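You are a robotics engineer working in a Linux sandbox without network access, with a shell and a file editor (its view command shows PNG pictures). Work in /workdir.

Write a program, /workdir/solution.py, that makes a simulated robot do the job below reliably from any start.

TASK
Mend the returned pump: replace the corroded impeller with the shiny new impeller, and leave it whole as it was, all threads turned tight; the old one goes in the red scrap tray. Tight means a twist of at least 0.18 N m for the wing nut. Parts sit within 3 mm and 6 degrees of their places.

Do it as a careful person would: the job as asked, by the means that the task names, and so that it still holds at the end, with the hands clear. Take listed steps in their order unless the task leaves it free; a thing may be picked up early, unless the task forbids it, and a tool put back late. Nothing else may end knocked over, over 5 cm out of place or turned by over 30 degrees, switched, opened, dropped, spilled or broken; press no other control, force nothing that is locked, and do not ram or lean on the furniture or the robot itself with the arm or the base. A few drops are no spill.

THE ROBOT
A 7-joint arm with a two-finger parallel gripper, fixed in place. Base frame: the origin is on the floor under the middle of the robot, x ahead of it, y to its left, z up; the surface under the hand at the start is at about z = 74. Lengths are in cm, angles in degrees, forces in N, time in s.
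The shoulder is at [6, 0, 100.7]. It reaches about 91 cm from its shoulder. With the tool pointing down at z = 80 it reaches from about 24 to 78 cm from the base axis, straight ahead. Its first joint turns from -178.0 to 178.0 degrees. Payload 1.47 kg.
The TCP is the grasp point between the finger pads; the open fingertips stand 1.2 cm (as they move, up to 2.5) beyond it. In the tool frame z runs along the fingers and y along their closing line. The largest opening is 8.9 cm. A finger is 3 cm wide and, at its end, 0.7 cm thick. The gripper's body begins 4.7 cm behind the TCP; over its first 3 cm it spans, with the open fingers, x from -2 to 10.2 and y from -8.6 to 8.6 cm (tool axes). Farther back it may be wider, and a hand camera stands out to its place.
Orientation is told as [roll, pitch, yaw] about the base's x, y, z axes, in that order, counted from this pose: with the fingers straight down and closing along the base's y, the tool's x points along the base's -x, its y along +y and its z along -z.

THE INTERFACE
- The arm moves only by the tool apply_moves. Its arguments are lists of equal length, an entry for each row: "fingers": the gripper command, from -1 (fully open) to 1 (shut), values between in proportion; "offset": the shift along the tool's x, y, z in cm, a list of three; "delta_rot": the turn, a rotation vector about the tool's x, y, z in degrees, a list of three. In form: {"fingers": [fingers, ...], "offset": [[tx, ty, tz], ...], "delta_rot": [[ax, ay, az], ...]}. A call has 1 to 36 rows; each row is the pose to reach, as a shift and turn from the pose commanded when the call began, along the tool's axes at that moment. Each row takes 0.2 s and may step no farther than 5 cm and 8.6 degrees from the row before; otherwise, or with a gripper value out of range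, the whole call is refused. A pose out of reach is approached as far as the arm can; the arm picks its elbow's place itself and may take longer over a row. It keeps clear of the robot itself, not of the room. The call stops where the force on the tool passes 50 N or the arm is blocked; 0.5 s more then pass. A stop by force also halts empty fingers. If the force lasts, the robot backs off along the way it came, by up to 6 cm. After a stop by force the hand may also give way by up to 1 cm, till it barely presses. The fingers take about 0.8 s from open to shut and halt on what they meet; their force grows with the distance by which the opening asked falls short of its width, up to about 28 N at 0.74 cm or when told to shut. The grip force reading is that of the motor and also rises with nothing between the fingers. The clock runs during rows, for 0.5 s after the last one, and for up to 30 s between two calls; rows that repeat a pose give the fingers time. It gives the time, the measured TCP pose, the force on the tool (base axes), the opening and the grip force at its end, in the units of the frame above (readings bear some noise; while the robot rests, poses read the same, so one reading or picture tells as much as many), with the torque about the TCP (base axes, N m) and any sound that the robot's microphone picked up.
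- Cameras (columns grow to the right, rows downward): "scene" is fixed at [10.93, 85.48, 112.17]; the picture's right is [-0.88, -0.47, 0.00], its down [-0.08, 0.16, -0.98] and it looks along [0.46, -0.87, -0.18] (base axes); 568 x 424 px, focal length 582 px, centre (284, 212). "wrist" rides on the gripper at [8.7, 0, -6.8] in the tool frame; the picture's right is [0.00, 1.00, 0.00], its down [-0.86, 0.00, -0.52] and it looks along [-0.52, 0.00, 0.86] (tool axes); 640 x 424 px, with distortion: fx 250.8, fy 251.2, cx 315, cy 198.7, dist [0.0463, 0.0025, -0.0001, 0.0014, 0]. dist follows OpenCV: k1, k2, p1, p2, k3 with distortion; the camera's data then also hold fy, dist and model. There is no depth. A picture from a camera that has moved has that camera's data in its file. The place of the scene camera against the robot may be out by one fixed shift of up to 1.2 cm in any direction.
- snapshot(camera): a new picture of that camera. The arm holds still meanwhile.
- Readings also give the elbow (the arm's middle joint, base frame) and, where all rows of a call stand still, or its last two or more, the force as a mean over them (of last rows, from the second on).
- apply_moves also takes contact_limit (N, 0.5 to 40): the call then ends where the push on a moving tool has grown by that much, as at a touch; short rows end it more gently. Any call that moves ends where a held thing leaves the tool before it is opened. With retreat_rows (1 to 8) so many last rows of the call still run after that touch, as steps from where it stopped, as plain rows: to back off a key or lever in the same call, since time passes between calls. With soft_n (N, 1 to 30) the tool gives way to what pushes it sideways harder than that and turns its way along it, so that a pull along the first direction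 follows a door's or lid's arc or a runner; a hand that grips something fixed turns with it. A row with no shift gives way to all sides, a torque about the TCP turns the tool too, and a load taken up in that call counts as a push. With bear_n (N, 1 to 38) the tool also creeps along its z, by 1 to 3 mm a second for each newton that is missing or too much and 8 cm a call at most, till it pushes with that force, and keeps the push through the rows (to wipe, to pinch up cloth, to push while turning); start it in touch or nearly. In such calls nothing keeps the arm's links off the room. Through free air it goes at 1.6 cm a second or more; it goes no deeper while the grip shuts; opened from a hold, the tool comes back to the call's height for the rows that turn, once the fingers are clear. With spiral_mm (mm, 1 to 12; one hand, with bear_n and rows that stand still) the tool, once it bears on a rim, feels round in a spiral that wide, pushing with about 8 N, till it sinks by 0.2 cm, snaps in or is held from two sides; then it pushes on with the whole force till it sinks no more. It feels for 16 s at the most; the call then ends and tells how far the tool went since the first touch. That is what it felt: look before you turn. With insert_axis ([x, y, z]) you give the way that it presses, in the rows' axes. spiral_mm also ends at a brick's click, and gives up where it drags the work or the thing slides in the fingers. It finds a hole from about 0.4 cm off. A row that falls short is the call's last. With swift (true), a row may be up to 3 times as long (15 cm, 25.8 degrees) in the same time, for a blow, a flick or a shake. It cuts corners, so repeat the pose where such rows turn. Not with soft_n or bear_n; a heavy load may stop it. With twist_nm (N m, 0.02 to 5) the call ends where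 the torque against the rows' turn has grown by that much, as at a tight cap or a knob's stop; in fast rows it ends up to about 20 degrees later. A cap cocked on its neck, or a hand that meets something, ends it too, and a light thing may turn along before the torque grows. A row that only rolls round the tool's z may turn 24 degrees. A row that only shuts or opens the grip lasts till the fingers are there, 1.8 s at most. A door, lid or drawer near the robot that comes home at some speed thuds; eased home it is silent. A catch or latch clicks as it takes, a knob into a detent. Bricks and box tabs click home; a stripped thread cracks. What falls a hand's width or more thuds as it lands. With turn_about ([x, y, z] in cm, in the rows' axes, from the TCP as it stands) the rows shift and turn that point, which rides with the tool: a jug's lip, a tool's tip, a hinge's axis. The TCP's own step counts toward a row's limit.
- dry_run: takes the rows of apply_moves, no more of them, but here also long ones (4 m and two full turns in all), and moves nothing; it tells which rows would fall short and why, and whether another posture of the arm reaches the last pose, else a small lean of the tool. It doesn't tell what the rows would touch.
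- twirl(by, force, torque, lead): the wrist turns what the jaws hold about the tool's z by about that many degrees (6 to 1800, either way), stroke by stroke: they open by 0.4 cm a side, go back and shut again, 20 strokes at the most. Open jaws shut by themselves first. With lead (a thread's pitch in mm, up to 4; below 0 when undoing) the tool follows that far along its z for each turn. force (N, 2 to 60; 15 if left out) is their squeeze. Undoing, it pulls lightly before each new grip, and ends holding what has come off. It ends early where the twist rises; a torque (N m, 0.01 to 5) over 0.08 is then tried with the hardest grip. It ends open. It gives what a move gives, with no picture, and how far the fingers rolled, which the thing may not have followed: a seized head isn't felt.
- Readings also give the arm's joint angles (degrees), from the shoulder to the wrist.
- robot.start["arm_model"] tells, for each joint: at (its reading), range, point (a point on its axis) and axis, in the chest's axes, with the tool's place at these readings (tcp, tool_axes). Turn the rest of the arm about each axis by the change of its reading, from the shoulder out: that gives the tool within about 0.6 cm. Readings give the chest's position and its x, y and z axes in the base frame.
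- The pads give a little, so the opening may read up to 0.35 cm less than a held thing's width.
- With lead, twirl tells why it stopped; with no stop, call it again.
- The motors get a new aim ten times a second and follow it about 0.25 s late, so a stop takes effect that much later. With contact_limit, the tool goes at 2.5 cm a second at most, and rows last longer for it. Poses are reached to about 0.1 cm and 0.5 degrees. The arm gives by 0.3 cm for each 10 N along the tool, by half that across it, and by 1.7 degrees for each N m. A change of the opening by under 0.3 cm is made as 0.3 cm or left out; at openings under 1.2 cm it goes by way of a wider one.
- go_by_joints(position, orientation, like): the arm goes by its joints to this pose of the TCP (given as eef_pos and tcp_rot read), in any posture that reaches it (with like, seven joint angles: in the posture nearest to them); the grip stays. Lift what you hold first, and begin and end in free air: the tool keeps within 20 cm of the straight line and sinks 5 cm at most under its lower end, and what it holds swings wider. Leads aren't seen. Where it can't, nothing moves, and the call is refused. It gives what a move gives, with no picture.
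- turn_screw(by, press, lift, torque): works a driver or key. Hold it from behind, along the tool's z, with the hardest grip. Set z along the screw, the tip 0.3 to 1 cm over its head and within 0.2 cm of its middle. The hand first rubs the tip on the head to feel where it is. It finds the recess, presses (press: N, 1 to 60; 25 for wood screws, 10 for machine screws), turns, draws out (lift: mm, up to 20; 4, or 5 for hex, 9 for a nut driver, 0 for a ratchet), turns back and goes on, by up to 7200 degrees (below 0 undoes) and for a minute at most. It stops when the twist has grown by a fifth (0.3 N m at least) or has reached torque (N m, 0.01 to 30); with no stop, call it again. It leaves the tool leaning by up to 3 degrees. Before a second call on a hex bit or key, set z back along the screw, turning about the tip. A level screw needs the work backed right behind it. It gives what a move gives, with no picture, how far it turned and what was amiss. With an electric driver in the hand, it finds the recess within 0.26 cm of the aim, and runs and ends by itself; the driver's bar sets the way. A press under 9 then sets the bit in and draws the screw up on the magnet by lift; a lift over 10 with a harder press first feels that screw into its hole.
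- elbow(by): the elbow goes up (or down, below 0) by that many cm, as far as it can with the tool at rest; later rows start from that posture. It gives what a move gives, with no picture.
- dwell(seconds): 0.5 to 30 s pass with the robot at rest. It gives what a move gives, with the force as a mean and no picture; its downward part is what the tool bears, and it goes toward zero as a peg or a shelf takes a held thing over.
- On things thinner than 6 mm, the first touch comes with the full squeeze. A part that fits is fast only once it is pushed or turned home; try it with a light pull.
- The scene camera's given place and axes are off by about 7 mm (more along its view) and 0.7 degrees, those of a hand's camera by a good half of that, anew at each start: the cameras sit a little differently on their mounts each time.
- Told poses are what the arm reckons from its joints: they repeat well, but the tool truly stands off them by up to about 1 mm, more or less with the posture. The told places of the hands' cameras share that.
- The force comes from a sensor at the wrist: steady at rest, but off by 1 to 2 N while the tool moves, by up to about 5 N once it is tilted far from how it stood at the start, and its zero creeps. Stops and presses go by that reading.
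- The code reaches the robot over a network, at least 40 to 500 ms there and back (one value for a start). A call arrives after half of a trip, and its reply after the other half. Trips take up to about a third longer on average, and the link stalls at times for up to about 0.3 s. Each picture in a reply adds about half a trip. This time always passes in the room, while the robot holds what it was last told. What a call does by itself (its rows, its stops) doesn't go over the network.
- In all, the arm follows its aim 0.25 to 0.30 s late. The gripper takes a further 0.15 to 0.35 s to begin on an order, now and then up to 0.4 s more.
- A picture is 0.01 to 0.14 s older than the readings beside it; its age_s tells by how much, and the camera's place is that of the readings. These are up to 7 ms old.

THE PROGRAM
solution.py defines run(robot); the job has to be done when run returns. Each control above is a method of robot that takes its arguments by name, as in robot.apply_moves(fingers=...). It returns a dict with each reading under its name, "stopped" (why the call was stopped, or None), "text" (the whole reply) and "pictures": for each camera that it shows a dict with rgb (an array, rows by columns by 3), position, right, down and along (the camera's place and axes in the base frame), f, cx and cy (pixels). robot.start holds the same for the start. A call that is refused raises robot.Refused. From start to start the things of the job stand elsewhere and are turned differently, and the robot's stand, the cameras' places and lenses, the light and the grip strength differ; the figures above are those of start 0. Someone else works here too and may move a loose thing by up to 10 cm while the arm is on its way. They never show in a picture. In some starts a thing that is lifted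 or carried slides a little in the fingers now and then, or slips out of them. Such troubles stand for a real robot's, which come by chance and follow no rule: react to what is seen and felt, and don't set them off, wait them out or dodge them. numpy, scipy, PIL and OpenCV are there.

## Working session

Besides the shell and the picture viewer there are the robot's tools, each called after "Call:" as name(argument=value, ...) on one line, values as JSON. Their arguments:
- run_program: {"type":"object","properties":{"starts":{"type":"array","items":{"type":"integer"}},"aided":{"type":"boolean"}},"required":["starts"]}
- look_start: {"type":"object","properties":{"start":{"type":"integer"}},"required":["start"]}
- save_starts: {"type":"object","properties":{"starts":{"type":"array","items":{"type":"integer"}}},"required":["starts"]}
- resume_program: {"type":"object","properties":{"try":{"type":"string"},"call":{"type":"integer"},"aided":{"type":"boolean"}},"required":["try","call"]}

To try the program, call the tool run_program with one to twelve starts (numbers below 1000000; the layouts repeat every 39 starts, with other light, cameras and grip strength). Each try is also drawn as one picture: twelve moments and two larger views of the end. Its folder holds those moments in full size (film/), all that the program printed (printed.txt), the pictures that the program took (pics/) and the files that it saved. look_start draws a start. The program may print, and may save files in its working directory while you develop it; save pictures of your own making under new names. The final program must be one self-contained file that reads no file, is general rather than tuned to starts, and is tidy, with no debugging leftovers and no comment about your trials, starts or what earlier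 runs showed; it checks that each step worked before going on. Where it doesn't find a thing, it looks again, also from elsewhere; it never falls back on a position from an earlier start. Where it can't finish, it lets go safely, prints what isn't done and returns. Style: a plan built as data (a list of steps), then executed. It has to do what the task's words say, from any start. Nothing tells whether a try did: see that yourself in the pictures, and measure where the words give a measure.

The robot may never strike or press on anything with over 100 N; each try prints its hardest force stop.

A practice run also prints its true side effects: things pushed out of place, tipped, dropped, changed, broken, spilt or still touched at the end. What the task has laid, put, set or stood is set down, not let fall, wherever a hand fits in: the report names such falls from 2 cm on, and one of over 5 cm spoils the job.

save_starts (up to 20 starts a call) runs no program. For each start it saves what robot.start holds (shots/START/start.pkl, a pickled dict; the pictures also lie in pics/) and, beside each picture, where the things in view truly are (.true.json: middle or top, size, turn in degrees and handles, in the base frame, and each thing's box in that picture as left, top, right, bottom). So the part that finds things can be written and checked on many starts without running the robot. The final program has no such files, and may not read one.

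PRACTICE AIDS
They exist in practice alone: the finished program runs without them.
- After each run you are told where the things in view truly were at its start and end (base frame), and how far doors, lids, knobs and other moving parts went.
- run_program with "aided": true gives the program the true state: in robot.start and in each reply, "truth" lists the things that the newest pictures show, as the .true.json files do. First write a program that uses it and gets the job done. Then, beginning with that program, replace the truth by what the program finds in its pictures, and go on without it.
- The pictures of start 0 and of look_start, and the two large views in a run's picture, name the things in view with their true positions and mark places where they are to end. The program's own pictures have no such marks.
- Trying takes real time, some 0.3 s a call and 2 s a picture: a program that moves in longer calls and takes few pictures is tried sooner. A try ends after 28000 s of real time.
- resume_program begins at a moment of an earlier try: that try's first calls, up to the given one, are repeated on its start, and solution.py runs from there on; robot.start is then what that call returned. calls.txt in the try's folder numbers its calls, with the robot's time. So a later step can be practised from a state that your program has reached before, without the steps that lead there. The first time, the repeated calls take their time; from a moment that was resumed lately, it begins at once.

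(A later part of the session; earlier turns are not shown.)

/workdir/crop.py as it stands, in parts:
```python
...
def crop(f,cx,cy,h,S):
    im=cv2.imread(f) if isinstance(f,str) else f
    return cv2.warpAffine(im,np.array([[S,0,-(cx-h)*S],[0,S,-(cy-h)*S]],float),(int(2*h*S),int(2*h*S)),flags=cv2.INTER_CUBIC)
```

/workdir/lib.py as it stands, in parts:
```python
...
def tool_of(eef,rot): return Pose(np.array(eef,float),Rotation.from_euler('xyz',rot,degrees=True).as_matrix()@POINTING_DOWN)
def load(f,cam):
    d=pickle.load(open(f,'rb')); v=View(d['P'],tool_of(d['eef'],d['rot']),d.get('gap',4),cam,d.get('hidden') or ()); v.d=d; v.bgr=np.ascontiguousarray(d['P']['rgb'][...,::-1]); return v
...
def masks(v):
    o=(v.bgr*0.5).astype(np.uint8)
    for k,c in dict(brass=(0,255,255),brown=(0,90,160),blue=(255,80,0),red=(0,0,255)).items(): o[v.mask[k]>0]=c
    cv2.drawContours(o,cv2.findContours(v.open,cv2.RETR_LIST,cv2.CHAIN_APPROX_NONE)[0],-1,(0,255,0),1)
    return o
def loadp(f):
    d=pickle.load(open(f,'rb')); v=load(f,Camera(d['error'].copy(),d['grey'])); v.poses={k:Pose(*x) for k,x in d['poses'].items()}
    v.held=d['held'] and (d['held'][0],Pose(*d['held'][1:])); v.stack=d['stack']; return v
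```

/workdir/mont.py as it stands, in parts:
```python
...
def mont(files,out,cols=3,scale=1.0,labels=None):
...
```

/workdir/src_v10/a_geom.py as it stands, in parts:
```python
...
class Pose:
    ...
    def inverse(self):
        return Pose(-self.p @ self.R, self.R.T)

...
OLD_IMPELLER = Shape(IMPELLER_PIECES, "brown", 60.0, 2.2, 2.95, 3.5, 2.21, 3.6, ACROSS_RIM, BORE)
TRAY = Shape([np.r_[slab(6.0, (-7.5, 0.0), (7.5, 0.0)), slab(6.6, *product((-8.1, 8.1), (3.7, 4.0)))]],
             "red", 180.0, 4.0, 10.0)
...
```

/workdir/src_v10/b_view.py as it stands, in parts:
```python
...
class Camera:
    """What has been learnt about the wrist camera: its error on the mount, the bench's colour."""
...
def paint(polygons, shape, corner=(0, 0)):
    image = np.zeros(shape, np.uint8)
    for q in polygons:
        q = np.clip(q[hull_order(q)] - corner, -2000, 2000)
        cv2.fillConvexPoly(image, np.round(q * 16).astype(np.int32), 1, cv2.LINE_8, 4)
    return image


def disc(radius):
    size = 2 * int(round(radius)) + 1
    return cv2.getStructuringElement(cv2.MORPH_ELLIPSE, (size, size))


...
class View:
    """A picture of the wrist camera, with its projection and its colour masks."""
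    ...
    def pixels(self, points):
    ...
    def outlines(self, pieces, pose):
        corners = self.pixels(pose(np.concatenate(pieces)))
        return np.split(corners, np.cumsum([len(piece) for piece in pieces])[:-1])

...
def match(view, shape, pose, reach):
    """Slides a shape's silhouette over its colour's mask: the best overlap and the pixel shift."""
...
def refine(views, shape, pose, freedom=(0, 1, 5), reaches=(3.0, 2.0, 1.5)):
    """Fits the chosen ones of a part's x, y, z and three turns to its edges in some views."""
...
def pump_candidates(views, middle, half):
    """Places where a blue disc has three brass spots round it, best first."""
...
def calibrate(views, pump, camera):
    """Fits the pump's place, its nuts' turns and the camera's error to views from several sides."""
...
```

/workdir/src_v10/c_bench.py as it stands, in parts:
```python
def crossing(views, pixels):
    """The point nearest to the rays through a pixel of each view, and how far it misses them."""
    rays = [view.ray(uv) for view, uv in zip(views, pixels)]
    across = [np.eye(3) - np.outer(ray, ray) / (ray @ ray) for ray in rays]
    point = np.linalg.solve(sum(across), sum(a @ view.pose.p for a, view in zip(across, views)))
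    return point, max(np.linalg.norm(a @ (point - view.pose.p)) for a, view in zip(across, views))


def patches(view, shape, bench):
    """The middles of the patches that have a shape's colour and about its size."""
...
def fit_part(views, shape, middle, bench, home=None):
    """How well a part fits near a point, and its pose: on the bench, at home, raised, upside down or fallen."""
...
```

```bash
cd /workdir && sed -n 330,700p src/e_job.py; cat src/z_dev.py; cat lib.py; cat build.sh
```

```text
        def cost(tool):
            sideways = 0.02 * part.makeshift * abs(abs(wrist_angle(tool)) - 70)
            tipped = 0.2 * abs(wrap((tool @ part.hold).tilt, 180.0))
            return self.strain(tool) + self.crowding(tool, opening, obstacles) + sideways + tipped

        return cheapest(tools, cost, f"the place for the {part.name} cannot be reached")

    def set_down(self, part, spot, leans):
        self.travel(self.resting_tool(part, spot, leans).raised(1.5 + part.sag))
        if not (self.still_held(part) and self.arm.lower(2.8 + 2 * part.sag)):
            raise Setback(f"the {part.name} did not touch down")
        self.let_go(part)
        if part.pose.tilt < 40:
            part.pose = standing(level(part.pose.p, spot[2]), part.pose.yaw)

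    def park(self, part):
        """Stands the held part on the bench; a fallen nut on the cover's knob, where the hand can lie level."""
        lean = 0.0 if part.askew else righting_lean(part.shape, part.hold)
        if lean > STEEP and part.shape is NUT:
            return self.set_down(part, self.cover.home(COVER.height * UP), [lean])
        spot = self.free_spot(part)
        try:
            self.set_down(part, spot, [lean])
        except Setback:
            self.map.bare &= self.map.distances_from(spot) > 1.0
            raise
        if not self.measure(part):
            self.locate(part)

    def scrap(self, part):
        self.travel(self.above(self.square_over(self.tray.pose.p)))
        if not self.measure(self.tray):
            self.locate(self.tray)
        floor = self.tray.pose(TRAY_FLOOR * UP)
        self.set_down(part, floor - heading(bearing(floor)), LEANS + REACHING_LEANS)
        self.locate(self.tray)
        self.locate(part)
        x, y, z = self.tray.pose.inverse()(part.pose(part.shape.middle))
        if abs(x) > 5.5 or abs(y) > 4.0 or z > TRAY.height:
            raise Setback(f"the {part.name} is not in the tray")

    def recover(self, part):
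        """Gets the hand clear after a mishap. A part that is still held is to be taken anew."""
        arm = self.arm
        part.makeshift = True
        caught = part.mounted or (self.still_held(part) and arm.move(
            within_reach(arm.pose.raised(2.5)), step=0.3, contact_limit=15))
        if caught or not self.still_held(part):
            self.let_go(part)
        self.rise()

    def carry(self, part, take_off, put):
        """Takes a part from the pump or the bench and puts it somewhere, afresh after any mishap."""
        mishap = None
        for _ in range(ATTEMPTS):
            try:
                if mishap:
                    self.recover(part)
                if not part.hold:
                    if mishap or not part.mounted:
                        self.locate(part)
                    (take_off if part.mounted else self.pick_up)(part)
                held_well_enough = not (part.askew if put == self.scrap else part.makeshift)
                if held_well_enough:
                    return put(part)
                self.park(part)
                if put == self.park and part.pose.p[2] < self.bench + COVER_SEAT:
                    return
                mishap = None
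            except Setback as setback:
                mishap = setback
        raise Failure(str(mishap or f"the {part.name} could not be stood upright"))

    # -- the nuts

    def turn_nut(self, nut, wrist, twist):
        """Turns the held nut till the wrist is at an angle; tells whether a twist stopped it sooner.

        The hand's sway over half a turn shows where the stud is.
        """
        arm = self.arm
        before, angle = arm.measured.p, wrist - wrist_angle(arm.pose)
        stopped = arm.roll(angle, twist_nm=twist)
        if not stopped and abs(angle) > 150:
            nut.home = nut.home.shifted(level(0.4 * ((before + arm.measured.p) / 2 - nut.home.p), 0.0))
        return stopped

    def spin_nut(self, nut, wrist, twist=0.25):
        if self.turn_nut(nut, wrist, twist):
            raise Setback(f"the {nut.name} binds")

    def regrip_nut(self, nut, back, z):
        """Opens the fingers, turns the wrist back by half a turn, and shuts them on the wings."""
        arm = self.arm
        arm.grip(ROUND_THE_WINGS)
        arm.roll(back)
        arm.move(Pose(level(nut.home.p, z), arm.pose.R), rest=0)
        arm.grip(0.0)
        if abs(arm.gap - NUT.grip_width) > 0.2:
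            raise Setback(f"the fingers missed the {nut.name}")

    def comes_off(self):
        """A light pull on the held nut; the hand goes back if the thread still holds."""
        arm = self.arm
        start = arm.pose
        arm.move(start.raised(0.45), step=0.15, rest=2)
        if arm.reading["contact_force"][2] > -2.5:
            return True
        arm.move(start, rest=0)
        return False

    def unscrew(self, nut):
        arm = self.arm
        self.rise()
        arm.grip(ROUND_THE_WINGS)
        tool = tool_at(level(nut.home.p, nut.pose.p[2] + NUT.grip_height), nut.pose.yaw)
        self.approach(tool_with_wrist(tool.p, wrap(wrist_angle(tool) - 60.0, 180.0) + 60.0))
        self.close_on(nut, NUT.grip_width)
        threads_end = self.bench + STUD_TOP - PILOT_DEPTH + NUT.grip_height
        for stroke in range(2 * HALF_TURNS):
            left = threads_end - arm.pose.p[2]
            if left < 1.2 * PITCH and self.comes_off():
                nut.hold = Pose(np.array([0, 0, NUT.grip_height]), POINTING_DOWN)
                return self.lift(nut)
            if stroke:
                self.regrip_nut(nut, 180.0, min(arm.pose.p[2] + PITCH / 2, threads_end))
            self.spin_nut(nut, -90.0, twist=0.25 if left < 3 * PITCH else 1.0)
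        raise Failure(f"the {nut.name} does not come off")

    def screw_on(self, nut):
        arm = self.arm
        start = level(nut.home.p, self.bench + STUD_TOP - PILOT_DEPTH)
        tools = [standing(start, nut.home.yaw + a) @ nut.hold.inverse() for a in (33, 213)]
        tool = min(tools, key=lambda tool: abs(wrist_angle(tool) + 70.0))
        self.approach(tool.raised(1.2))
        arm.lower(1.6, limit=2, step=0.06)
        arm.come_to_rest()
        if arm.measured.p[2] > tool.p[2] + 0.2:
            arm.bear(5, spiral_mm=3)
            arm.come_to_rest()
        if abs(arm.measured.p[2] - tool.p[2]) > 0.2 or not self.still_held(nut):
            raise Setback(f"the {nut.name} did not go onto its stud")
        arm.move(Pose(level(arm.pose.p, tool.p[2] - 0.08), tool.R))
        self.spin_nut(nut, 90.0)
        self.regrip_nut(nut, -180.0, arm.pose.p[2] - PITCH / 2)
        self.spin_nut(nut, 90.0)
        if self.comes_off():
            raise Setback(f"the thread of the {nut.name} did not take")
        nut.mounted = True
        self.tighten(nut, 270.0 - wrist_angle(tool))

    def resists(self, twist):
        """Turns the held nut on by small steps; tells whether it came to resist with a twist."""
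        arm = self.arm
        while arm.twist < twist:
            if wrist_angle(arm.pose) > 150.0:
                return False
            arm.roll(np.clip((twist - arm.twist) / 0.02, 2.0, 10.0))
        return True

    def tighten(self, nut, turned):
        """Screws a started nut down and tight; it must take about as many turns as its thread has."""
        arm = self.arm
        seat = self.bench + NUT_SEAT + NUT.grip_height
        while turned < 180.0 * (HALF_TURNS + 4):
            self.regrip_nut(nut, -180.0, max(arm.pose.p[2] - PITCH / 2, seat - 0.05))
            begin = wrist_angle(arm.pose)
            stopped = self.turn_nut(nut, 90.0, twist=0.12)
            if turned + wrist_angle(arm.pose) - begin < 180.0 * (HALF_TURNS - 2.5):
                if stopped and self.resists(0.15):
                    raise Setback(f"the {nut.name} binds before it is down")
            elif stopped and self.resists(TIGHTENING_TWIST):
                self.let_go(nut)
                nut.pose = standing(nut.home.p, nut.pose.yaw)
                return
            turned += wrist_angle(arm.pose) - begin
        raise Setback(f"the {nut.name} does not get tight")

    # -- the cover and the impellers

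    def grasp_mounted(self, part):
        self.rise()
        self.arm.grip(part.shape.opening)
        part.pose = part.home.raised(max(0.0, part.pose.p[2] - part.home.p[2]))
        self.approach(self.square_over(part.pose(part.shape.grip_height * UP)))
        self.close_on(part, part.shape.grip_width)

    def pull_off(self, part):
        arm = self.arm
        self.grasp_mounted(part)
        clear = arm.pose.p[2] + part.home.p[2] - part.pose.p[2] + 2.1
        if part is self.cover:
            arm.move(Pose(level(arm.pose.p, clear), arm.pose.R), step=0.15)
        else:
            self.work_along(part, clear)
        if arm.measured.p[2] < clear - 0.4:
            raise Setback(f"the {part.name} is stuck")
        self.lift(part)

    def work_along(self, part, goal):
        """Moves a tight impeller along its shaft, twisting it to and fro under a light force."""
        arm = self.arm
        way, idle = np.sign(goal - arm.pose.p[2]), 0
        for _ in range(24):
            resistance = -way * arm.reading["contact_force"][2]
            left = goal - arm.pose.p[2]
            if idle > 2 or (abs(left) < 0.01 and resistance < 4):
                return
            advance = np.clip(left, -0.3, 0.3) if resistance < 7 else 0.0
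            held, grasp, before = arm.pose @ part.hold, part.hold.inverse(), arm.measured.p[2]
            arm.follow([held.raised(advance * min(1, (i + 1) / 12)).turned(twist) @ grasp
                        for i, twist in enumerate([6, 0, -6, 0] * 4 + [0])])
            idle = idle + 1 if abs(arm.measured.p[2] - before) < 0.04 else 0

    def look_into_pump(self):
        tool = self.square_over(level(self.pump.p, self.bench + 13.4))
        self.travel(tool.shifted(7.5 * heading(tool.yaw)))
        return self.look()

    def inspect_shaft(self):
        """Notes how high the old impeller sits and how the shaft's hexagon is turned."""
        hub = self.pump.p + (IMPELLER_SEAT + OLD_IMPELLER.height) * UP
        self.hub_top = self.probe(hub, hub[2])
        yaw = hexagon_yaw(self.look_into_pump(), hub - 0.5 * UP, bright=True)
        self.old.pose = self.old.home = self.new.home = standing(self.pump.p + IMPELLER_SEAT * UP, yaw)

    def offer(self, part, entry):
        """Brings the held part just over its studs or its shaft; gives the tool's pose at the seat."""
        def tool_for(angle):
            return part.home.turned(angle) @ part.hold.inverse()

        tool = tool_for(cheapest(np.arange(0, 360, part.shape.period),
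                                 lambda angle: self.strain(tool_for(angle)) + (part is self.cover) * angle,
                                 f"the place of the {part.name} cannot be reached"))
        self.approach(tool.raised(entry + 0.8))
        return tool

    def fit_impeller(self, part):
        arm = self.arm
        seat = self.offer(part, SHAFT_LENGTH).p[2]
        arm.lower(SHAFT_LENGTH + 1.2, limit=4, step=0.1)
        self.work_along(part, seat - 0.4)
        if arm.measured.p[2] > seat + SHAFT_LENGTH - 0.5:
            arm.bear(8, spiral_mm=4)
            self.work_along(part, seat - 0.4)
        if arm.measured.p[2] > seat + SHAFT_LENGTH - 0.5:
            raise Setback(f"the {part.name} did not go onto its shaft")
        part.mounted = True
        for _ in range(4):
            self.let_go(part)
            high = self.probe(part.home.p, self.hub_top) - self.hub_top
            part.pose = part.home.raised(high)
            yaw = hexagon_yaw(self.look_into_pump(), part.pose(part.shape.height * UP))
            askew = wrap(yaw - part.home.yaw, part.shape.period)
            if abs(high) < 0.15 and abs(askew) < 3.5:
                part.pose = None
                return
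            self.grasp_mounted(part)
            arm.move(arm.pose.turned(-askew))
            self.work_along(part, arm.pose.p[2] - high - 0.5)
        raise Setback(f"the {part.name} does not go home")

    def fit_cover(self, part):
        arm = self.arm
        entry = STUD_TOP - COVER_SEAT
        seat = self.offer(part, entry).p[2]
        arm.lower(entry + 1.4, limit=5, step=0.1)
        if arm.measured.p[2] > seat + 0.3:
            arm.bear(8)
        if arm.measured.p[2] > seat + entry - 0.7:
            arm.bear(8, spiral_mm=4)
        if arm.measured.p[2] > seat + entry - 0.7:
            raise Setback("the cover did not go onto its studs")
        self.let_go(part)
        part.pose, part.mounted = part.home, True
        top = part.home.p[2] + COVER.height
        for push in (0, 10, 25):
            if push:
                arm.lower(1.0)
                arm.bear(push)
            if abs(self.probe(part.home.p, top) - top) < 0.15:
                return
        raise Setback("the cover does not go down")

    # -- the end

    def withdraw(self):
        self.hover(self.pump.p - 10 * heading(bearing(self.pump.p)), SURVEY_HEIGHT, 90.0)

    def give_up(self):
        """Puts down what is held and takes the hand clear, as far as each of these still goes."""
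        arm = self.arm
        for part in self.parts:
            with suppress(Failure, arm.robot.Refused):
                if part.hold:
                    self.recover(part)
                if part.hold:
                    self.set_down(part, self.free_spot(part), LEANS)
        with suppress(Failure, arm.robot.Refused):
            if any(map(self.still_held, self.parts)):
                arm.lower(arm.pose.p[2] - self.bench, limit=4, step=0.4)
            arm.grip(arm.gap + 1.4)
            self.rise()


def cheapest(choices, cost, otherwise):
    least, choice = min(((cost(choice), choice) for choice in choices), key=lambda pair: pair[0],
                        default=(np.inf, None))
    if np.isinf(least):
        raise Setback(otherwise)
    return choice


def plan(job):
    """The steps in order: (what it is, what does it, its arguments)."""
    return [
        ("find the pump", job.find_pump, ()),
        ("find the scrap tray", job.locate, (job.tray,)),
        ("find the new impeller", job.locate, (job.new,)),
        *[(f"take off {nut.name}", job.carry, (nut, job.unscrew, job.park)) for nut in job.nuts],
        ("take off the cover", job.carry, (job.cover, job.pull_off, job.park)),
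        ("see how the impeller sits", job.inspect_shaft, ()),
        ("put the corroded impeller in the scrap tray", job.carry, (job.old, job.pull_off, job.scrap)),
        ("fit the new impeller", job.carry, (job.new, job.pull_off, job.fit_impeller)),
        ("put the cover back", job.carry, (job.cover, job.pull_off, job.fit_cover)),
        *[(f"screw on {nut.name}", job.carry, (nut, job.unscrew, job.screw_on)) for nut in job.nuts],
        ("take the hand clear", job.withdraw, ()),
    ]


def execute(job, action, arguments):
    """Does a step, and begins it anew after a setback."""
    for _ in range(2):
        with suppress(Setback):
            return action(*arguments)
        job.rise()
    return action(*arguments)


def run(robot):
    job = Job(robot)
    steps = plan(job)
    for index, (name, action, arguments) in enumerate(steps):
        try:
            execute(job, action, arguments)
        except (Failure, robot.Refused) as trouble:
            job.give_up()
            print(f"Stopped at '{name}': {trouble}.")
            print("Not done: " + "; ".join(step[0] for step in steps[index:]) + ".")
            return
    print("The pump is mended.")


# ================= practice wrapper =================
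import pickle, traceback, time, functools
np.set_printoptions(precision=2, suppress=True, linewidth=200)
_log = open('log.txt', 'w')
def log(*a):
    _log.write(' '.join(str(x) for x in a) + '\n'); _log.flush()
_S = dict(job=None, n=0, snap=0, stack=[], truth=None)
def _fmt(x):
    if isinstance(x, Pose): return f'P({x.p[0]:.2f},{x.p[1]:.2f},{x.p[2]:.2f} y{wrap(x.yaw):.1f} t{min(x.tilt,180-x.tilt) if x.tilt>150 else x.tilt:.1f})'
    if isinstance(x, Part): return x.name
    if isinstance(x, Grasp): return f'G({_fmt(x.tool)} w{x.width:.1f} d{x.doubt:.1f} lean{righting_lean(NUT, x.tool.inverse()):.0f})'
    if isinstance(x, (tuple, list)): return '[' + ','.join(map(_fmt, x[:4])) + ']'
    if isinstance(x, (float, np.floating)): return f'{x:.2f}'
    if isinstance(x, (np.ndarray, int, bool, np.bool_, str)) or x is None: return str(x)
    return '.'
class _Robot:
    def __init__(s, r): s.r = r; s.start = r.start; s.Refused = r.Refused; s.last = r.start
    def __getattr__(s, name):
        def call(**kw):
            l = getattr(s.r, name)(**kw); _S['n'] += 1
            if name == 'snapshot':
                k = _S['snap']; _S['snap'] += 1; job = _S['job']; P = l['pictures'][kw['camera']]
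                held = [p for p in job.parts if p.hold]
                pickle.dump(dict(P=P, eef=s.last['eef_pos'], rot=s.last['tcp_rot'], gap=s.last['finger_gap'], truth=l.get('truth'), stack=list(_S['stack']),
                                 error=job.arm.camera.error, grey=job.arm.camera.grey, bench=job.bench, pump=job.pump and (job.pump.p, job.pump.R),
                                 poses={p.name: (p.pose.p, p.pose.R) for p in job.parts if p.pose},
                                 hidden=_S.get('hidden'), sought=_S.get('sought'), held=held and (held[0].name, held[0].hold.p, held[0].hold.R)), open(f'p{k:03d}.pkl', 'wb'))
                T = [(t['name'][:6], t.get('centre'), t['yaw'], t.get('tilt')) for t in l.get('truth') or [] if 'leaflet' not in t['name']]
                log(f'    #{_S["n"]} SNAP p{k:03d}', *T)
                return l
            s.last = l
            extra = [x for x in l['text'].split('\n') if x.split(':')[0] not in ('time_s','eef_pos','tcp_rot','contact_force','wrist_torque','finger_gap','grasp_force','joint angles','elbow','chest position','chest axes','mean force',"joints allow a turn about the tool's z of") and not x.startswith('stopped in')]
            g = {k: (round(v, 2) if isinstance(v, float) else v) for k, v in kw.items() if k not in ('fingers', 'offset', 'delta_rot', 'insert_axis', 'like', 'position', 'orientation')}
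            log(f'    #{_S["n"]}', name[:5], len(kw.get('fingers', [])), g or '', 't', l['time_s'], l['eef_pos'], l['tcp_rot'], 'F', l['contact_force'], 'T', l['wrist_torque'][2], 'E', int(l['elbow'][2]), 'gap', l['finger_gap'], l['grasp_force'],
                'J', [int(j) for j in l['joint angles']], ('STOP ' + l['stopped'][11:60]) if l['stopped'] else '', extra or '')
            return l
        return call
def _trace(f, name, method=True):
    @functools.wraps(f)
    def g(*a, **k):
        d = len(_S['stack']); _S['stack'].append(name)
        if method: log('>' * (d + 1), name, *map(_fmt, a[1:]))
        try: r = f(*a, **k)
        except BaseException as e:
            log('!' * (d + 1), name, repr(e)); raise
        finally: _S['stack'].pop()
        if r is not None or name == 'measure': log('<' * (d + 1), name, _fmt(r), *[_fmt(x.pose) for x in a[1:] if isinstance(x, Part) and x.pose])
        return r
    return g
for _n, _f in list(vars(Job).items()):
    if callable(_f) and _n not in ('__init__', 'above', 'rise', 'crowding', 'strain', 'obstacles', 'descend', 'travel', 'approach', 'regrip_nut', 'turn_nut', 'spin_nut', 'hover', 'look', 'square_over', 'places_to_look', 'still_held'): setattr(Job, _n, _trace(_f, _n))
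for _n in ('calibrate', 'rated', 'fit_part', 'hexagon_yaw'): globals()[_n] = _trace(globals()[_n], _n, False)
_look = Arm.look
def _look2(s, hidden=()): _S['hidden'] = list(hidden); return _look(s, hidden)
Arm.look = _look2
_jlook = Job.look
def _jlook2(s, sought=None): _S['sought'] = sought and sought.name; return _jlook(s, sought)
Job.look = _jlook2
_init = Job.__init__
def _init2(s, robot): _init(s, robot); _S['job'] = s
Job.__init__ = _init2
_run = run
def run(robot):
    try: _run(_Robot(robot))
    except Exception: log(traceback.format_exc()); print(traceback.format_exc()[-600:])
import glob,pickle,os,sys,time
exec(''.join(open(f).read() for f in sorted(glob.glob('/workdir/src/[a-y]_*.py'))))
from mont import mont
from crop import crop
np.set_printoptions(precision=2,suppress=True,linewidth=200)
def tool_of(eef,rot): return Pose(np.array(eef,float),Rotation.from_euler('xyz',rot,degrees=True).as_matrix()@POINTING_DOWN)
def load(f,cam):
    d=pickle.load(open(f,'rb')); v=View(d['P'],tool_of(d['eef'],d['rot']),d.get('gap',4),cam,d.get('hidden') or ()); v.d=d; v.bgr=np.ascontiguousarray(d['P']['rgb'][...,::-1]); return v
def truth(v,name): return [t for t in v.d['truth'] if name in t['name']]
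def over(v,polys,S=3,h=None,col=(0,255,0)):
    c=np.concatenate(polys); m=(c.min(0)+c.max(0))/2; h=h or (c.max(0)-c.min(0)).max()/2+8; S=S if S<20 else S/2/h
    im=crop(v.bgr,m[0],m[1],h,S)
    for q in polys: cv2.polylines(im,[np.round((q[hull_order(q)]-m+h)*S*16).astype(np.int32)],True,col,1,cv2.LINE_AA,4)
    return im
def masks(v):
    o=(v.bgr*0.5).astype(np.uint8)
    for k,c in dict(brass=(0,255,255),brown=(0,90,160),blue=(255,80,0),red=(0,0,255)).items(): o[v.mask[k]>0]=c
    cv2.drawContours(o,cv2.findContours(v.open,cv2.RETR_LIST,cv2.CHAIN_APPROX_NONE)[0],-1,(0,255,0),1)
    return o
def loadp(f):
    d=pickle.load(open(f,'rb')); v=load(f,Camera(d['error'].copy(),d['grey'])); v.poses={k:Pose(*x) for k,x in d['poses'].items()}
    v.held=d['held'] and (d['held'][0],Pose(*d['held'][1:])); v.stack=d['stack']; return v
#!/bin/sh
# build.sh dev | final
cd /workdir
if [ "$1" = final ]; then cat src/[a-y]_*.py > solution.py; else cat src/[a-z]_*.py > solution.py; fi
python3 -m py_compile solution.py && wc -l solution.py
```

```bash
cd /workdir && ls runs/048_start116/pics | tail -70 | grep png | tr '\n' ' '; cat runs/048_start116/pics/384_wrist.json; echo; sed -n 355,384p runs/048_start116/calls.txt; cat mont.py crop.py; cat mkr.sh
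```

```text
401_wrist.png 404_wrist.png 406_wrist.png 409_wrist.png 411_wrist.png 413_wrist.png 415_wrist.png 417_wrist.png 419_wrist.png 421_wrist.png 424_wrist.png 426_wrist.png 428_wrist.png 430_wrist.png 432_wrist.png 434_wrist.png 436_wrist.png 438_wrist.png 440_wrist.png 443_wrist.png 445_wrist.png 447_wrist.png 449_wrist.png 451_wrist.png 453_wrist.png 455_wrist.png 457_wrist.png 460_wrist.png 462_wrist.png 464_wrist.png 466_wrist.png 468_wrist.png 470_wrist.png 472_wrist.png 474_wrist.png {"position": [27.91, -57.92, 96.04], "right": [-0.5198, 0.8543, -0.0002], "down": [0.731, 0.4449, 0.5175], "along": [0.4421, 0.2688, -0.8557], "f": 250.8, "cx": 315.0, "cy": 198.7, "fy": 251.2, "dist": [0.0463, 0.0025, -0.0001, 0.0014, 0], "model": "radial", "age_s": 0.047}
355 678.8 s snapshot
356 684.4 s apply_moves
357 684.5 s snapshot
358 688.0 s apply_moves
359 689.2 s elbow
360 689.4 s snapshot
361 695.0 s apply_moves
362 695.2 s snapshot
363 699.6 s apply_moves
364 699.8 s snapshot
365 702.0 s apply_moves
366 702.2 s snapshot
367 708.0 s apply_moves
368 708.1 s snapshot
369 710.6 s apply_moves
370 710.8 s snapshot
371 713.7 s apply_moves
372 713.9 s snapshot
373 719.5 s apply_moves
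374 719.7 s snapshot
375 723.7 s apply_moves
376 723.9 s snapshot
377 729.5 s apply_moves
378 729.7 s snapshot
379 732.7 s apply_moves
380 732.9 s snapshot
381 735.5 s apply_moves
382 735.7 s snapshot
383 741.4 s apply_moves
384 741.5 s snapshot
import cv2,numpy as np,sys
def mont(files,out,cols=3,scale=1.0,labels=None):
    ims=[cv2.imread(f) if isinstance(f,str) else f for f in files]
    ims=[cv2.resize(i,None,fx=scale,fy=scale,interpolation=cv2.INTER_AREA if scale<1 else cv2.INTER_CUBIC) for i in ims]
    h=max(i.shape[0] for i in ims);w=max(i.shape[1] for i in ims)
    rows=(len(ims)+cols-1)//cols
    M=np.zeros((rows*h,cols*w,3),np.uint8)
    for k,i in enumerate(ims):
        r,c=divmod(k,cols);M[r*h:r*h+i.shape[0],c*w:c*w+i.shape[1]]=i
        cv2.putText(M,str(labels[k] if labels else k),(c*w+4,r*h+16),0,0.55,(0,255,255),2)
    cv2.imwrite(out,M)
if __name__=='__main__':
    mont(sys.argv[4:],sys.argv[1],int(sys.argv[2]),float(sys.argv[3]))
import cv2,sys,numpy as np
from mont import mont
def crop(f,cx,cy,h,S):
    im=cv2.imread(f) if isinstance(f,str) else f
    return cv2.warpAffine(im,np.array([[S,0,-(cx-h)*S],[0,S,-(cy-h)*S]],float),(int(2*h*S),int(2*h*S)),flags=cv2.INTER_CUBIC)
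#!/bin/sh
cd /workdir; ./build.sh dev; cat resume_test.py >> solution.py; echo "$1" >> solution.py; python3 -m py_compile solution.py
```

```bash
cd /workdir && python3 - <<'E'
import glob
from mont import mont
fs=sorted(glob.glob('runs/048_start116/pics/*_wrist.png'))
print(len(fs))
import os
fs=[f for f in fs if int(os.path.basename(f)[:3])>=330]
print([os.path.basename(f)[:3] for f in fs])
mont(fs[:20],'m.png',5,0.5,[os.path.basename(f)[:3] for f in fs[:20]])
E
sed -n 318,355p runs/048_start116/calls.txt | tr '\n' ';'
```

```text
73
['344', '355', '377', '380', '382', '384', '386', '389', '391', '393', '395', '397', '399', '401', '404', '406', '409', '411', '413', '415', '417', '419', '421', '424', '426', '428', '430', '432', '434', '436', '438', '440', '443', '445', '447', '449', '451', '453', '455', '457', '460', '462', '464', '466', '468', '470', '472', '474']
318 589.9 s apply_moves;319 594.0 s apply_moves;320 598.1 s apply_moves;321 602.2 s apply_moves;322 606.3 s apply_moves;323 610.4 s apply_moves;324 611.8 s apply_moves;325 612.8 s apply_moves;326 614.2 s apply_moves;327 615.7 s apply_moves;328 617.0 s apply_moves;329 621.3 s apply_moves;330 621.5 s snapshot;331 624.9 s apply_moves;332 626.0 s elbow;333 626.2 s snapshot;334 630.9 s apply_moves;335 631.1 s snapshot;336 633.3 s apply_moves;337 633.5 s snapshot;338 639.1 s apply_moves;339 639.2 s snapshot;340 643.7 s apply_moves;341 643.9 s snapshot;342 649.5 s apply_moves;343 649.7 s snapshot;344 656.7 s apply_moves;345 657.0 s snapshot;346 659.8 s apply_moves;347 660.0 s snapshot;348 665.6 s apply_moves;349 665.8 s snapshot;350 669.0 s apply_moves;351 669.1 s snapshot;352 674.8 s apply_moves;353 674.9 s snapshot;354 678.5 s apply_moves;355 678.8 s snapshot;
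```

View /workdir/m.png

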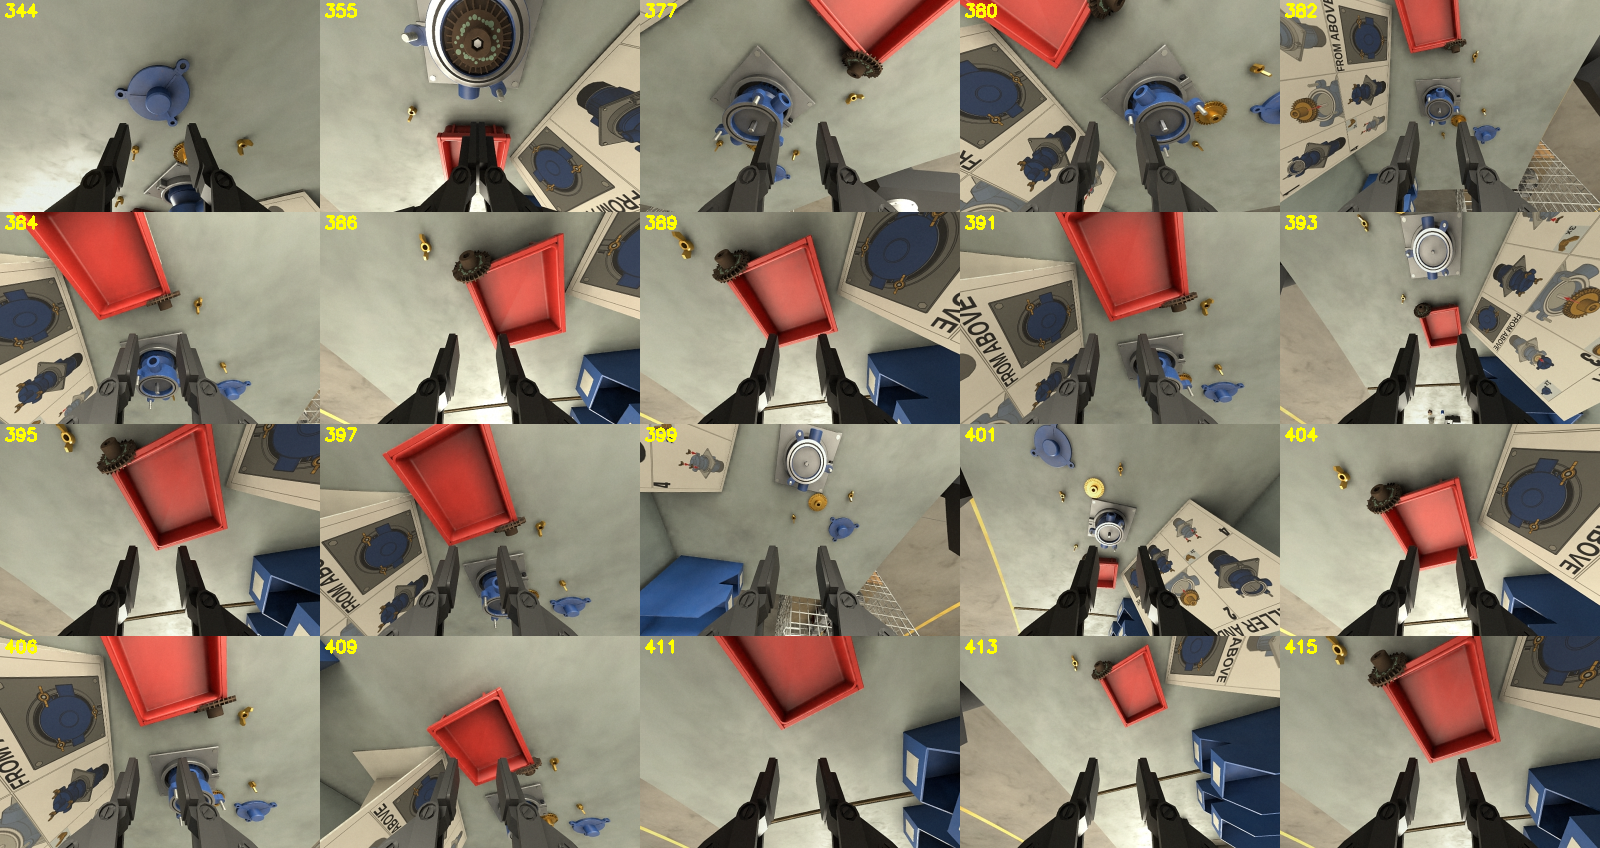

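```bash
cd /workdir && cat > r116.py <<'E'
from lib import *
import json
from PIL import Image
D='runs/048_start116/pics/'
def pic(n):
    P=json.load(open(D+f'{n:03d}_wrist.json')); P['rgb']=np.array(Image.open(D+f'{n:03d}_wrist.png').convert('RGB')); return P
P0=json.load(open('start0/pics/000_wrist.json'))
def campose(P): return Pose(np.array(P['position']),Rotation.from_matrix(np.c_[P['right'],P['down'],P['along']]).as_matrix())
MOUNT=tool_of([36.19,-28.83,108.25],[0,0,0]).inverse()@campose(P0)
def vw(n,gap,cam,hidden=()):
    P=pic(n); v=View(P,campose(P)@MOUNT.inverse(),gap,cam,hidden); v.bgr=np.ascontiguousarray(P['rgb'][...,::-1]); return v
ns=sorted(int(os.path.basename(f)[:3]) for f in glob.glob(D+'*_wrist.png'))
if __name__=='__main__':
    print(ns[:16])
    cam=Camera()
    for n in ns[:12]: print(n,pic(n)['position'])
E
python3 r116.py
```

```text
[0, 5, 8, 12, 16, 18, 21, 23, 25, 28, 30, 33, 43, 47, 49, 52]
0 [29.34, -1.61, 116.54]
5 [54.57, -4.41, 116.61]
8 [56.08, -8.8, 116.63]
12 [56.09, 8.5, 116.59]
16 [42.21, -34.92, 116.59]
18 [41.93, -45.6, 112.76]
21 [50.68, -35.58, 112.75]
23 [47.04, -34.7, 96.81]
25 [53.84, -40.61, 96.74]
28 [54.34, -47.19, 96.83]
30 [47.71, -47.67, 96.8]
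33 [41.0, -41.76, 96.78]
```

```bash
cd /workdir && cat > r116b.py <<'E'
from r116 import *
cam=Camera()
views=[vw(n,0.0,cam) for n in (18,21)]
g=next(pump_candidates(views,np.array([50,-45,74.0]),15.0)); print(g.p,g.yaw)
views+=[vw(n,0.0,cam) for n in (23,25,28,30,33)]
pump,nuts=calibrate(views,g,cam); print(pump.p,pump.yaw,cam.error,cam.grey)
pickle.dump((cam.error,cam.grey),open('c116.pkl','wb'))
E
python3 r116b.py && cat > r116c.py <<'E'
from r116 import *
cam=Camera(*pickle.load(open('c116.pkl','rb')))
ims=[]
_r=rated
def rated(views,shape,pose,freedom):
    p,q=refine(views,shape,pose,freedom); ov=[match(v,shape,p,1)[0] for v in views]
    print('    rated',len(tuple(freedom)),p.p,round(p.tilt),'q',round(q,2),'ov',np.round(ov,2))
    return np.sqrt(q*max(np.mean(ov),0)),p
import lib; lib.rated=rated
for a,b in ((384,386),(389,391),(395,397),(404,406)):
    views=[vw(n,3.6,cam) for n in (a,b)]
    ps=[list(patches(v,OLD_IMPELLER,74.0)) for v in views]
    cr=[crossing(views,p) for p in product(*ps)]
    print(a,b,ps,[(p,round(m,2)) for p,m in cr if m<2])
    for p,m in cr:
        if m<0.9 and 71<p[2]<89:
            fit,pose=fit_part(views,OLD_IMPELLER,p,74.0); print('  fit',fit,pose.p,pose.tilt)
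    for v in views:
        c=v.pixels(np.array([35.5,-52.0,77.1])); ims+=[crop(v.bgr,*c,60,3),crop(masks(v),*c,60,3)]
mont(ims,'m.png',4,1.0)
E
python3 r116c.py
```

```text
[ 50.8 -44.2  74. ] 12.0
[ 50.75 -44.05  74.  ] 14.641041612559874 [-0.06 -0.02 -0.04 -0.02 -0.32  0.05] [153. 148. 129.]
384 386 [[array([130.19,  85.43]), array([317.34, 164.48])], [array([318.07, 129.44]), array([446.8 , 185.45])]] [(array([ 35.96, -66.77,  77.09]), np.float64(0.57)), (array([ 34.38, -54.07,  77.92]), np.float64(0.22))]
    rated 2 [ 36.85 -68.77  74.  ] 0 q 0.11 ov [0.23 0.11]
    rated 3 [ 33.96 -66.89  79.08] 0 q 0.2 ov [0.19 0.32]
    rated 2 [ 33.95 -66.89  76.2 ] 180 q 0.04 ov [0.07 0.08]
    rated 6 [ 33.37 -65.95  80.16] 61 q 0.3 ov [0.32 0.38]
    rated 6 [ 33.39 -67.52  78.38] 59 q 0.29 ov [0.33 0.46]
    rated 6 [ 34.22 -66.97  81.08] 122 q 0.19 ov [0.31 0.39]
    rated 6 [ 33.49 -66.97  78.63] 61 q 0.2 ov [0.27 0.49]
    rated 6 [ 33.52 -67.28  78.71] 41 q 0.28 ov [0.26 0.5 ]
    rated 6 [ 33.32 -67.91  78.02] 43 q 0.33 ov [0.3  0.45]
    rated 6 [ 33.22 -66.3   79.76] 37 q 0.14 ov [0.19 0.46]
    rated 6 [ 33.18 -65.72  80.39] 59 q 0.13 ov [0.2  0.45]
  fit 0.2937235175622909 [ 33.32 -67.91  78.02] 43.21324352846417
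    rated 2 [ 34.94 -52.9   74.  ] 0 q 0.17 ov [0.32 0.46]
    rated 3 [ 34.41 -53.37  76.56] 0 q 0.27 ov [0.32 0.47]
    rated 2 [ 34.31 -53.33  76.2 ] 180 q 0.19 ov [0.29 0.5 ]
    rated 6 [ 34.32 -53.17  77.5 ] 78 q 0.35 ov [0.62 0.56]
    rated 6 [ 34.69 -53.14  77.11] 59 q 0.39 ov [0.67 0.55]
    rated 6 [ 34.57 -53.09  77.  ] 61 q 0.29 ov [0.6  0.53]
    rated 6 [ 34.78 -53.63  77.31] 82 q 0.34 ov [0.53 0.55]
    rated 6 [ 34.35 -52.39  78.49] 80 q 0.32 ov [0.46 0.49]
    rated 6 [ 35.27 -53.63  79.28] 100 q 0.31 ov [0.45 0.52]
    rated 6 [ 35.15 -52.51  77.09] 104 q 0.32 ov [0.51 0.56]
    rated 6 [ 34.18 -52.77  77.82] 80 q 0.28 ov [0.47 0.45]
  fit 0.4296764498801083 [ 34.69 -53.14  77.11] 58.912148020439865
389 391 [[array([204.94, 141.73]), array([330.51, 235.74])], [array([266.63, 101.03]), array([426.9 , 106.26])]] [(array([ 30.66, -54.01,  71.31]), np.float64(0.44)), (array([ 34.82, -65.88,  83.12]), np.float64(0.84))]
    rated 2 [ 31.48 -54.81  74.  ] 0 q 0.13 ov [0.38 0.23]
    rated 3 [ 28.2  -51.73  63.23] 0 q 0.16 ov [0.42 0.31]
    rated 2 [ 28.18 -51.67  76.2 ] 180 q 0.06 ov [0.01 0.  ]
    rated 6 [ 28.57 -52.67  64.61] 63 q 0.3 ov [0.45 0.32]
    rated 6 [ 28.76 -53.11  65.26] 81 q 0.21 ov [0.44 0.37]
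    rated 6 [ 28.33 -53.34  65.41] 105 q 0.16 ov [0.45 0.35]
    rated 6 [ 28.8  -53.24  65.39] 61 q 0.22 ov [0.42 0.32]
    rated 6 [ 28.91 -53.16  65.45] 76 q 0.23 ov [0.42 0.37]
    rated 6 [ 28.57 -53.84  66.36] 81 q 0.23 ov [0.43 0.3 ]
    rated 6 [ 28.56 -52.98  65.03] 38 q 0.17 ov [0.43 0.39]
    rated 6 [ 28.89 -52.88  65.74] 101 q 0.19 ov [0.45 0.35]
  fit 0.20251592724748532 [ 31.48 -54.81  74.  ] 0.0
    rated 2 [ 34.87 -69.62  74.  ] 0 q 0.13 ov [0.09 0.21]
    rated 3 [ 33.21 -68.12  81.06] 0 q 0.17 ov [0.4  0.14]
    rated 2 [ 33.13 -68.18  76.2 ] 180 q 0.12 ov [0.2  0.11]
    rated 6 [ 33.05 -68.62  78.63] 40 q 0.16 ov [0.55 0.18]
    rated 6 [ 33.78 -69.22  80.02] 102 q 0.21 ov [0.38 0.12]
    rated 6 [ 33.07 -68.25  79.24] 60 q 0.21 ov [0.43 0.19]
    rated 6 [ 33.31 -69.79  80.17] 122 q 0.21 ov [0.39 0.27]
    rated 6 [ 33.54 -68.94  79.07] 60 q 0.12 ov [0.37 0.19]
    rated 6 [ 33.22 -69.74  79.95] 101 q 0.13 ov [0.35 0.22]
    rated 6 [ 33.87 -69.31  79.63] 99 q 0.19 ov [0.35 0.18]
    rated 6 [ 32.7  -68.82  78.45] 38 q 0.3 ov [0.5 0.2]
  fit 0.266451129014246 [ 32.7  -68.82  78.45] 38.39934852112882
395 397 [[array([318.69, 131.61])], [array([266.74, 121.89])]] [(array([ 33.61, -62.09,  74.45]), np.float64(1.98))]
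404 406 [[array([227.52, 164.9 ]), array([318.1 , 266.19])], [array([258.9 ,  86.43]), array([426.34,  88.15])]] [(array([ 32.25, -54.07,  73.52]), np.float64(0.19)), (array([ 36.43, -63.13,  85.31]), np.float64(1.06)), (array([ 35.11, -60.62,  86.48]), np.float64(1.99))]
    rated 2 [ 32.98 -52.33  74.  ] 0 q 0.24 ov [0.5  0.31]
    rated 3 [ 34.03 -53.03  76.43] 0 q 0.27 ov [0.47 0.36]
    rated 2 [ 33.95 -53.13  76.2 ] 180 q 0.23 ov [0.49 0.35]
    rated 6 [ 34.41 -53.26  77.27] 78 q 0.36 ov [0.53 0.58]
    rated 6 [ 34.19 -53.02  77.53] 101 q 0.31 ov [0.56 0.52]
    rated 6 [ 34.1  -53.61  78.66] 118 q 0.3 ov [0.53 0.49]
    rated 6 [ 34.89 -53.9   77.56] 81 q 0.35 ov [0.53 0.49]
    rated 6 [ 34.73 -53.35  76.67] 63 q 0.36 ov [0.53 0.63]
    rated 6 [ 34.92 -54.08  77.74] 82 q 0.28 ov [0.52 0.49]
    rated 6 [ 34.27 -53.31  76.61] 39 q 0.32 ov [0.57 0.45]
    rated 6 [ 34.51 -53.41  77.21] 58 q 0.26 ov [0.54 0.48]
  fit 0.4007432319380687 [ 34.73 -53.35  76.67] 62.671996933390005
```

View /workdir/m.png

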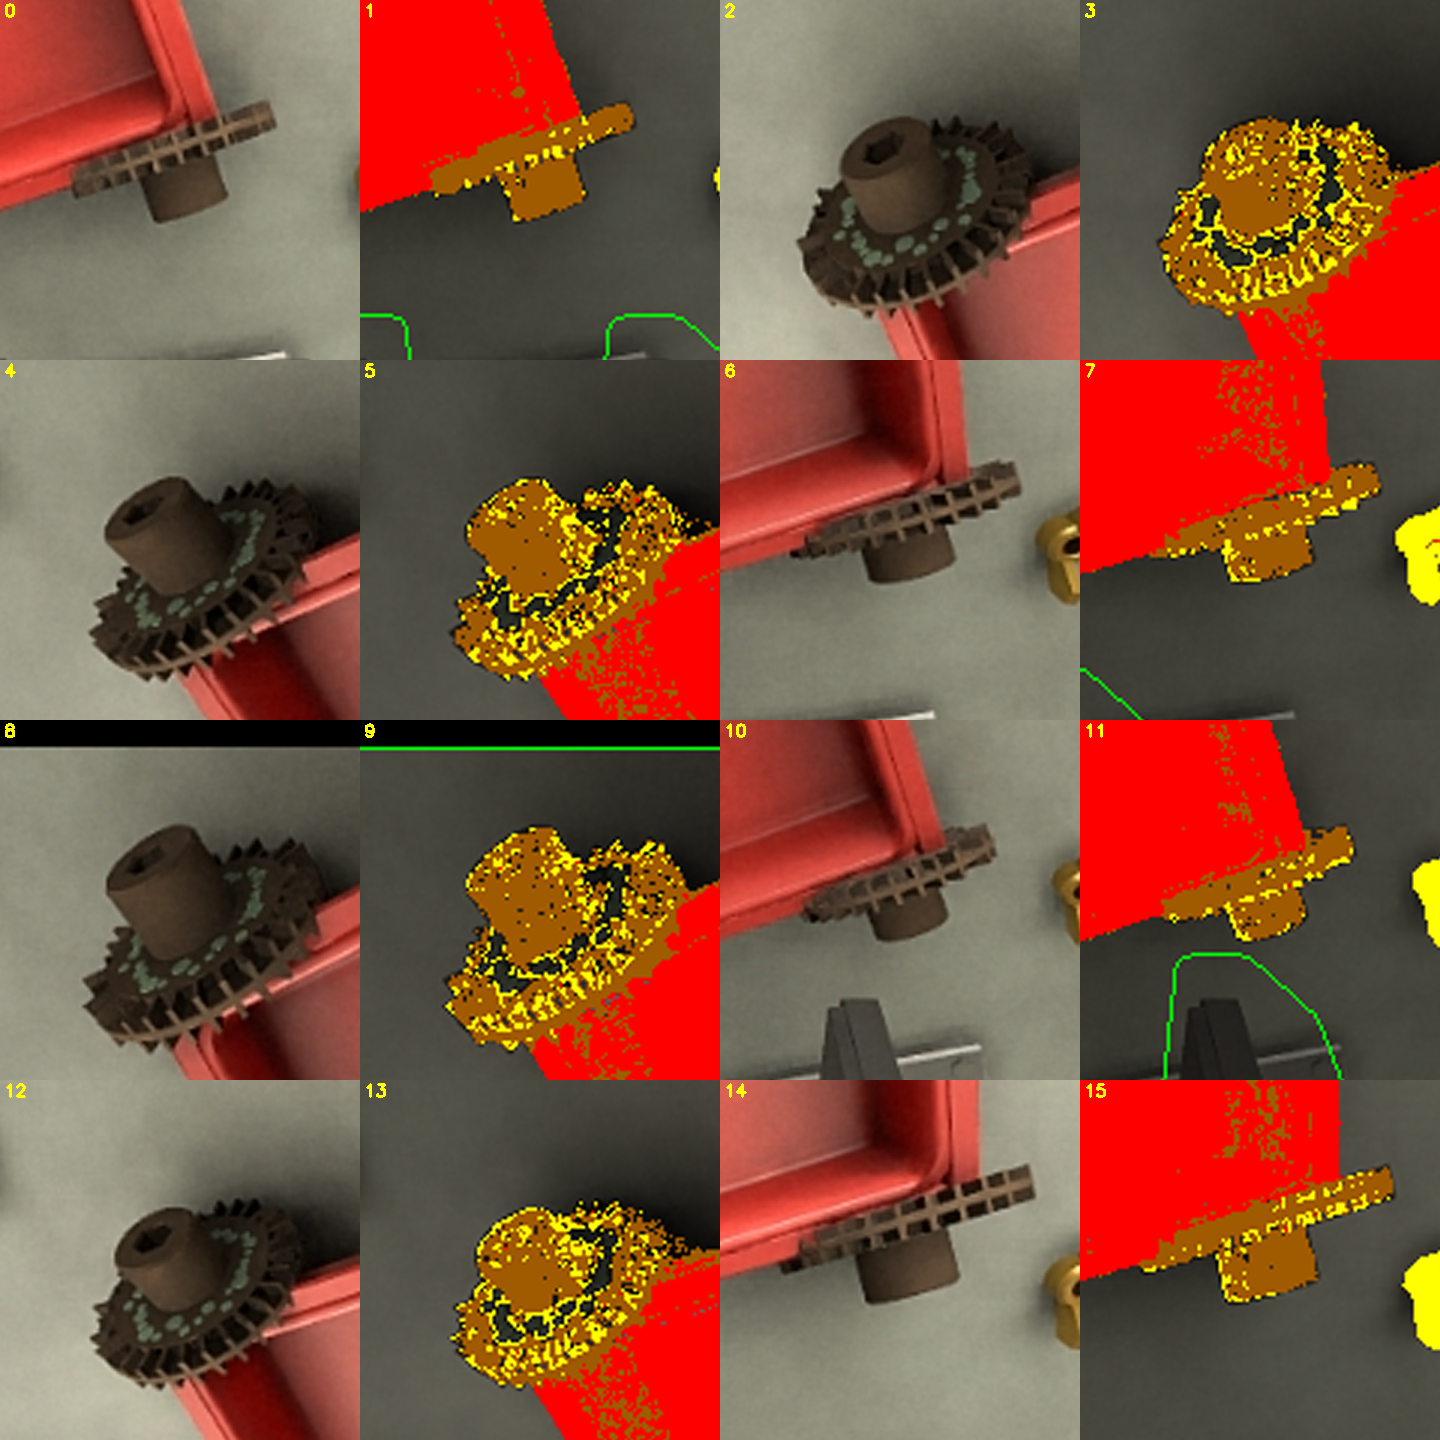

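```bash
cd /workdir && cat > colstat.py <<'E'
from lib import *
from multiprocessing import Pool
def one(d):
    out=[]
    fs=sorted(glob.glob(d+'/p[0-9][0-9][0-9].pkl'))
    last=None; seq=[]
    for f in fs:
        dd=pickle.load(open(f,'rb'))
        seq.append((f,dd.get('sought'),dd['stack'],dd.get('poses')))
    for i,(f,s,st,poses) in enumerate(seq):
        if s=='corroded impeller' and st[-1]=='examine':
            j=i
            while j<len(seq) and seq[j][1]=='corroded impeller' and seq[j][2][-1]=='examine' and j<i+2: j+=1
            if j<len(seq) and 'corroded impeller' in seq[j][3]:
                out.append((f,seq[j][3]))
    res=[]
    for f,poses in out:
        v=loadp(f); old=Pose(*poses['corroded impeller']); tray=Pose(*poses['scrap tray'])
        if match(v,OLD_IMPELLER,old,1)[0]<0.5: continue
        mi=paint(v.outlines(OLD_IMPELLER.pieces,old),v.size); mt=paint(v.outlines(TRAY.pieces,tray),v.size)
        rgb=v.d['P']['rgb'].astype(np.float32)*(110/v.camera.grey)
        a=(cv2.erode(mi,disc(2))*v.open)>0; b=(cv2.erode(mt,disc(3))*(1-cv2.dilate(mi,disc(3)))*v.open)>0
        c=((1-cv2.dilate(mt,disc(3)))*(1-cv2.dilate(mi,disc(3)))*v.open*cv2.dilate(mt|mi,disc(30)))>0
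        res.append((f,old.p,old.R,tray.p,tray.R,a,b,c,rgb.astype(np.float16)))
    return res
if __name__=='__main__':
    ds=[d for n in ('040','043','044','026','025') for d in sorted(glob.glob(f'runs/{n}_start*'))]
    with Pool(8) as p: R=sum(p.map(one,ds),[])
    print(len(R)); pickle.dump(R,open('/tmp/colstat.pkl','wb'))
E
nproc; python3 colstat.py
```

```text
2
124
```

```bash
cd /workdir && cat > colstat2.py <<'E'
from lib import *
R=pickle.load(open('/tmp/colstat.pkl','rb'))
def feats(rgb):
    r,g,b=np.moveaxis(rgb.astype(np.float32),2,0)
    return (r-b)/(r+b+12),(g-b)/(g+b+12),(r+g+b)/3
H=[np.zeros((200,200)) for _ in range(3)]; L=[np.zeros((200,200)) for _ in range(3)]
for f,op,oR,tp,tR,a,b,c,rgb in R:
    w,y,l=feats(rgb)
    for k,m in enumerate((a,b,c)):
        if m.sum()>0:
            H[k]+=np.histogram2d(y[m],w[m],200,[[-0.3,0.7],[-0.2,0.8]])[0]/m.sum()
            L[k]+=np.histogram2d(l[m],w[m],200,[[0,200],[-0.2,0.8]])[0]/m.sum()
def show(H):
    im=np.dstack([np.log1p(h*3000) for h in (H[2],H[0],H[1])]); im=(im/im.max()*400).clip(0,255).astype(np.uint8)[::-1]
    im=cv2.resize(im,None,fx=4,fy=4,interpolation=cv2.INTER_NEAREST)
    for k in range(0,800,80): im[k]=90; im[:,k]=90
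    return im
mont([show(H),show(L)],'m.png',2,1.0,['x warm -.2...8, y yellow -.3...7','x warm, y light 0..200'])
E
python3 colstat2.py
```

```text
(no output)
```

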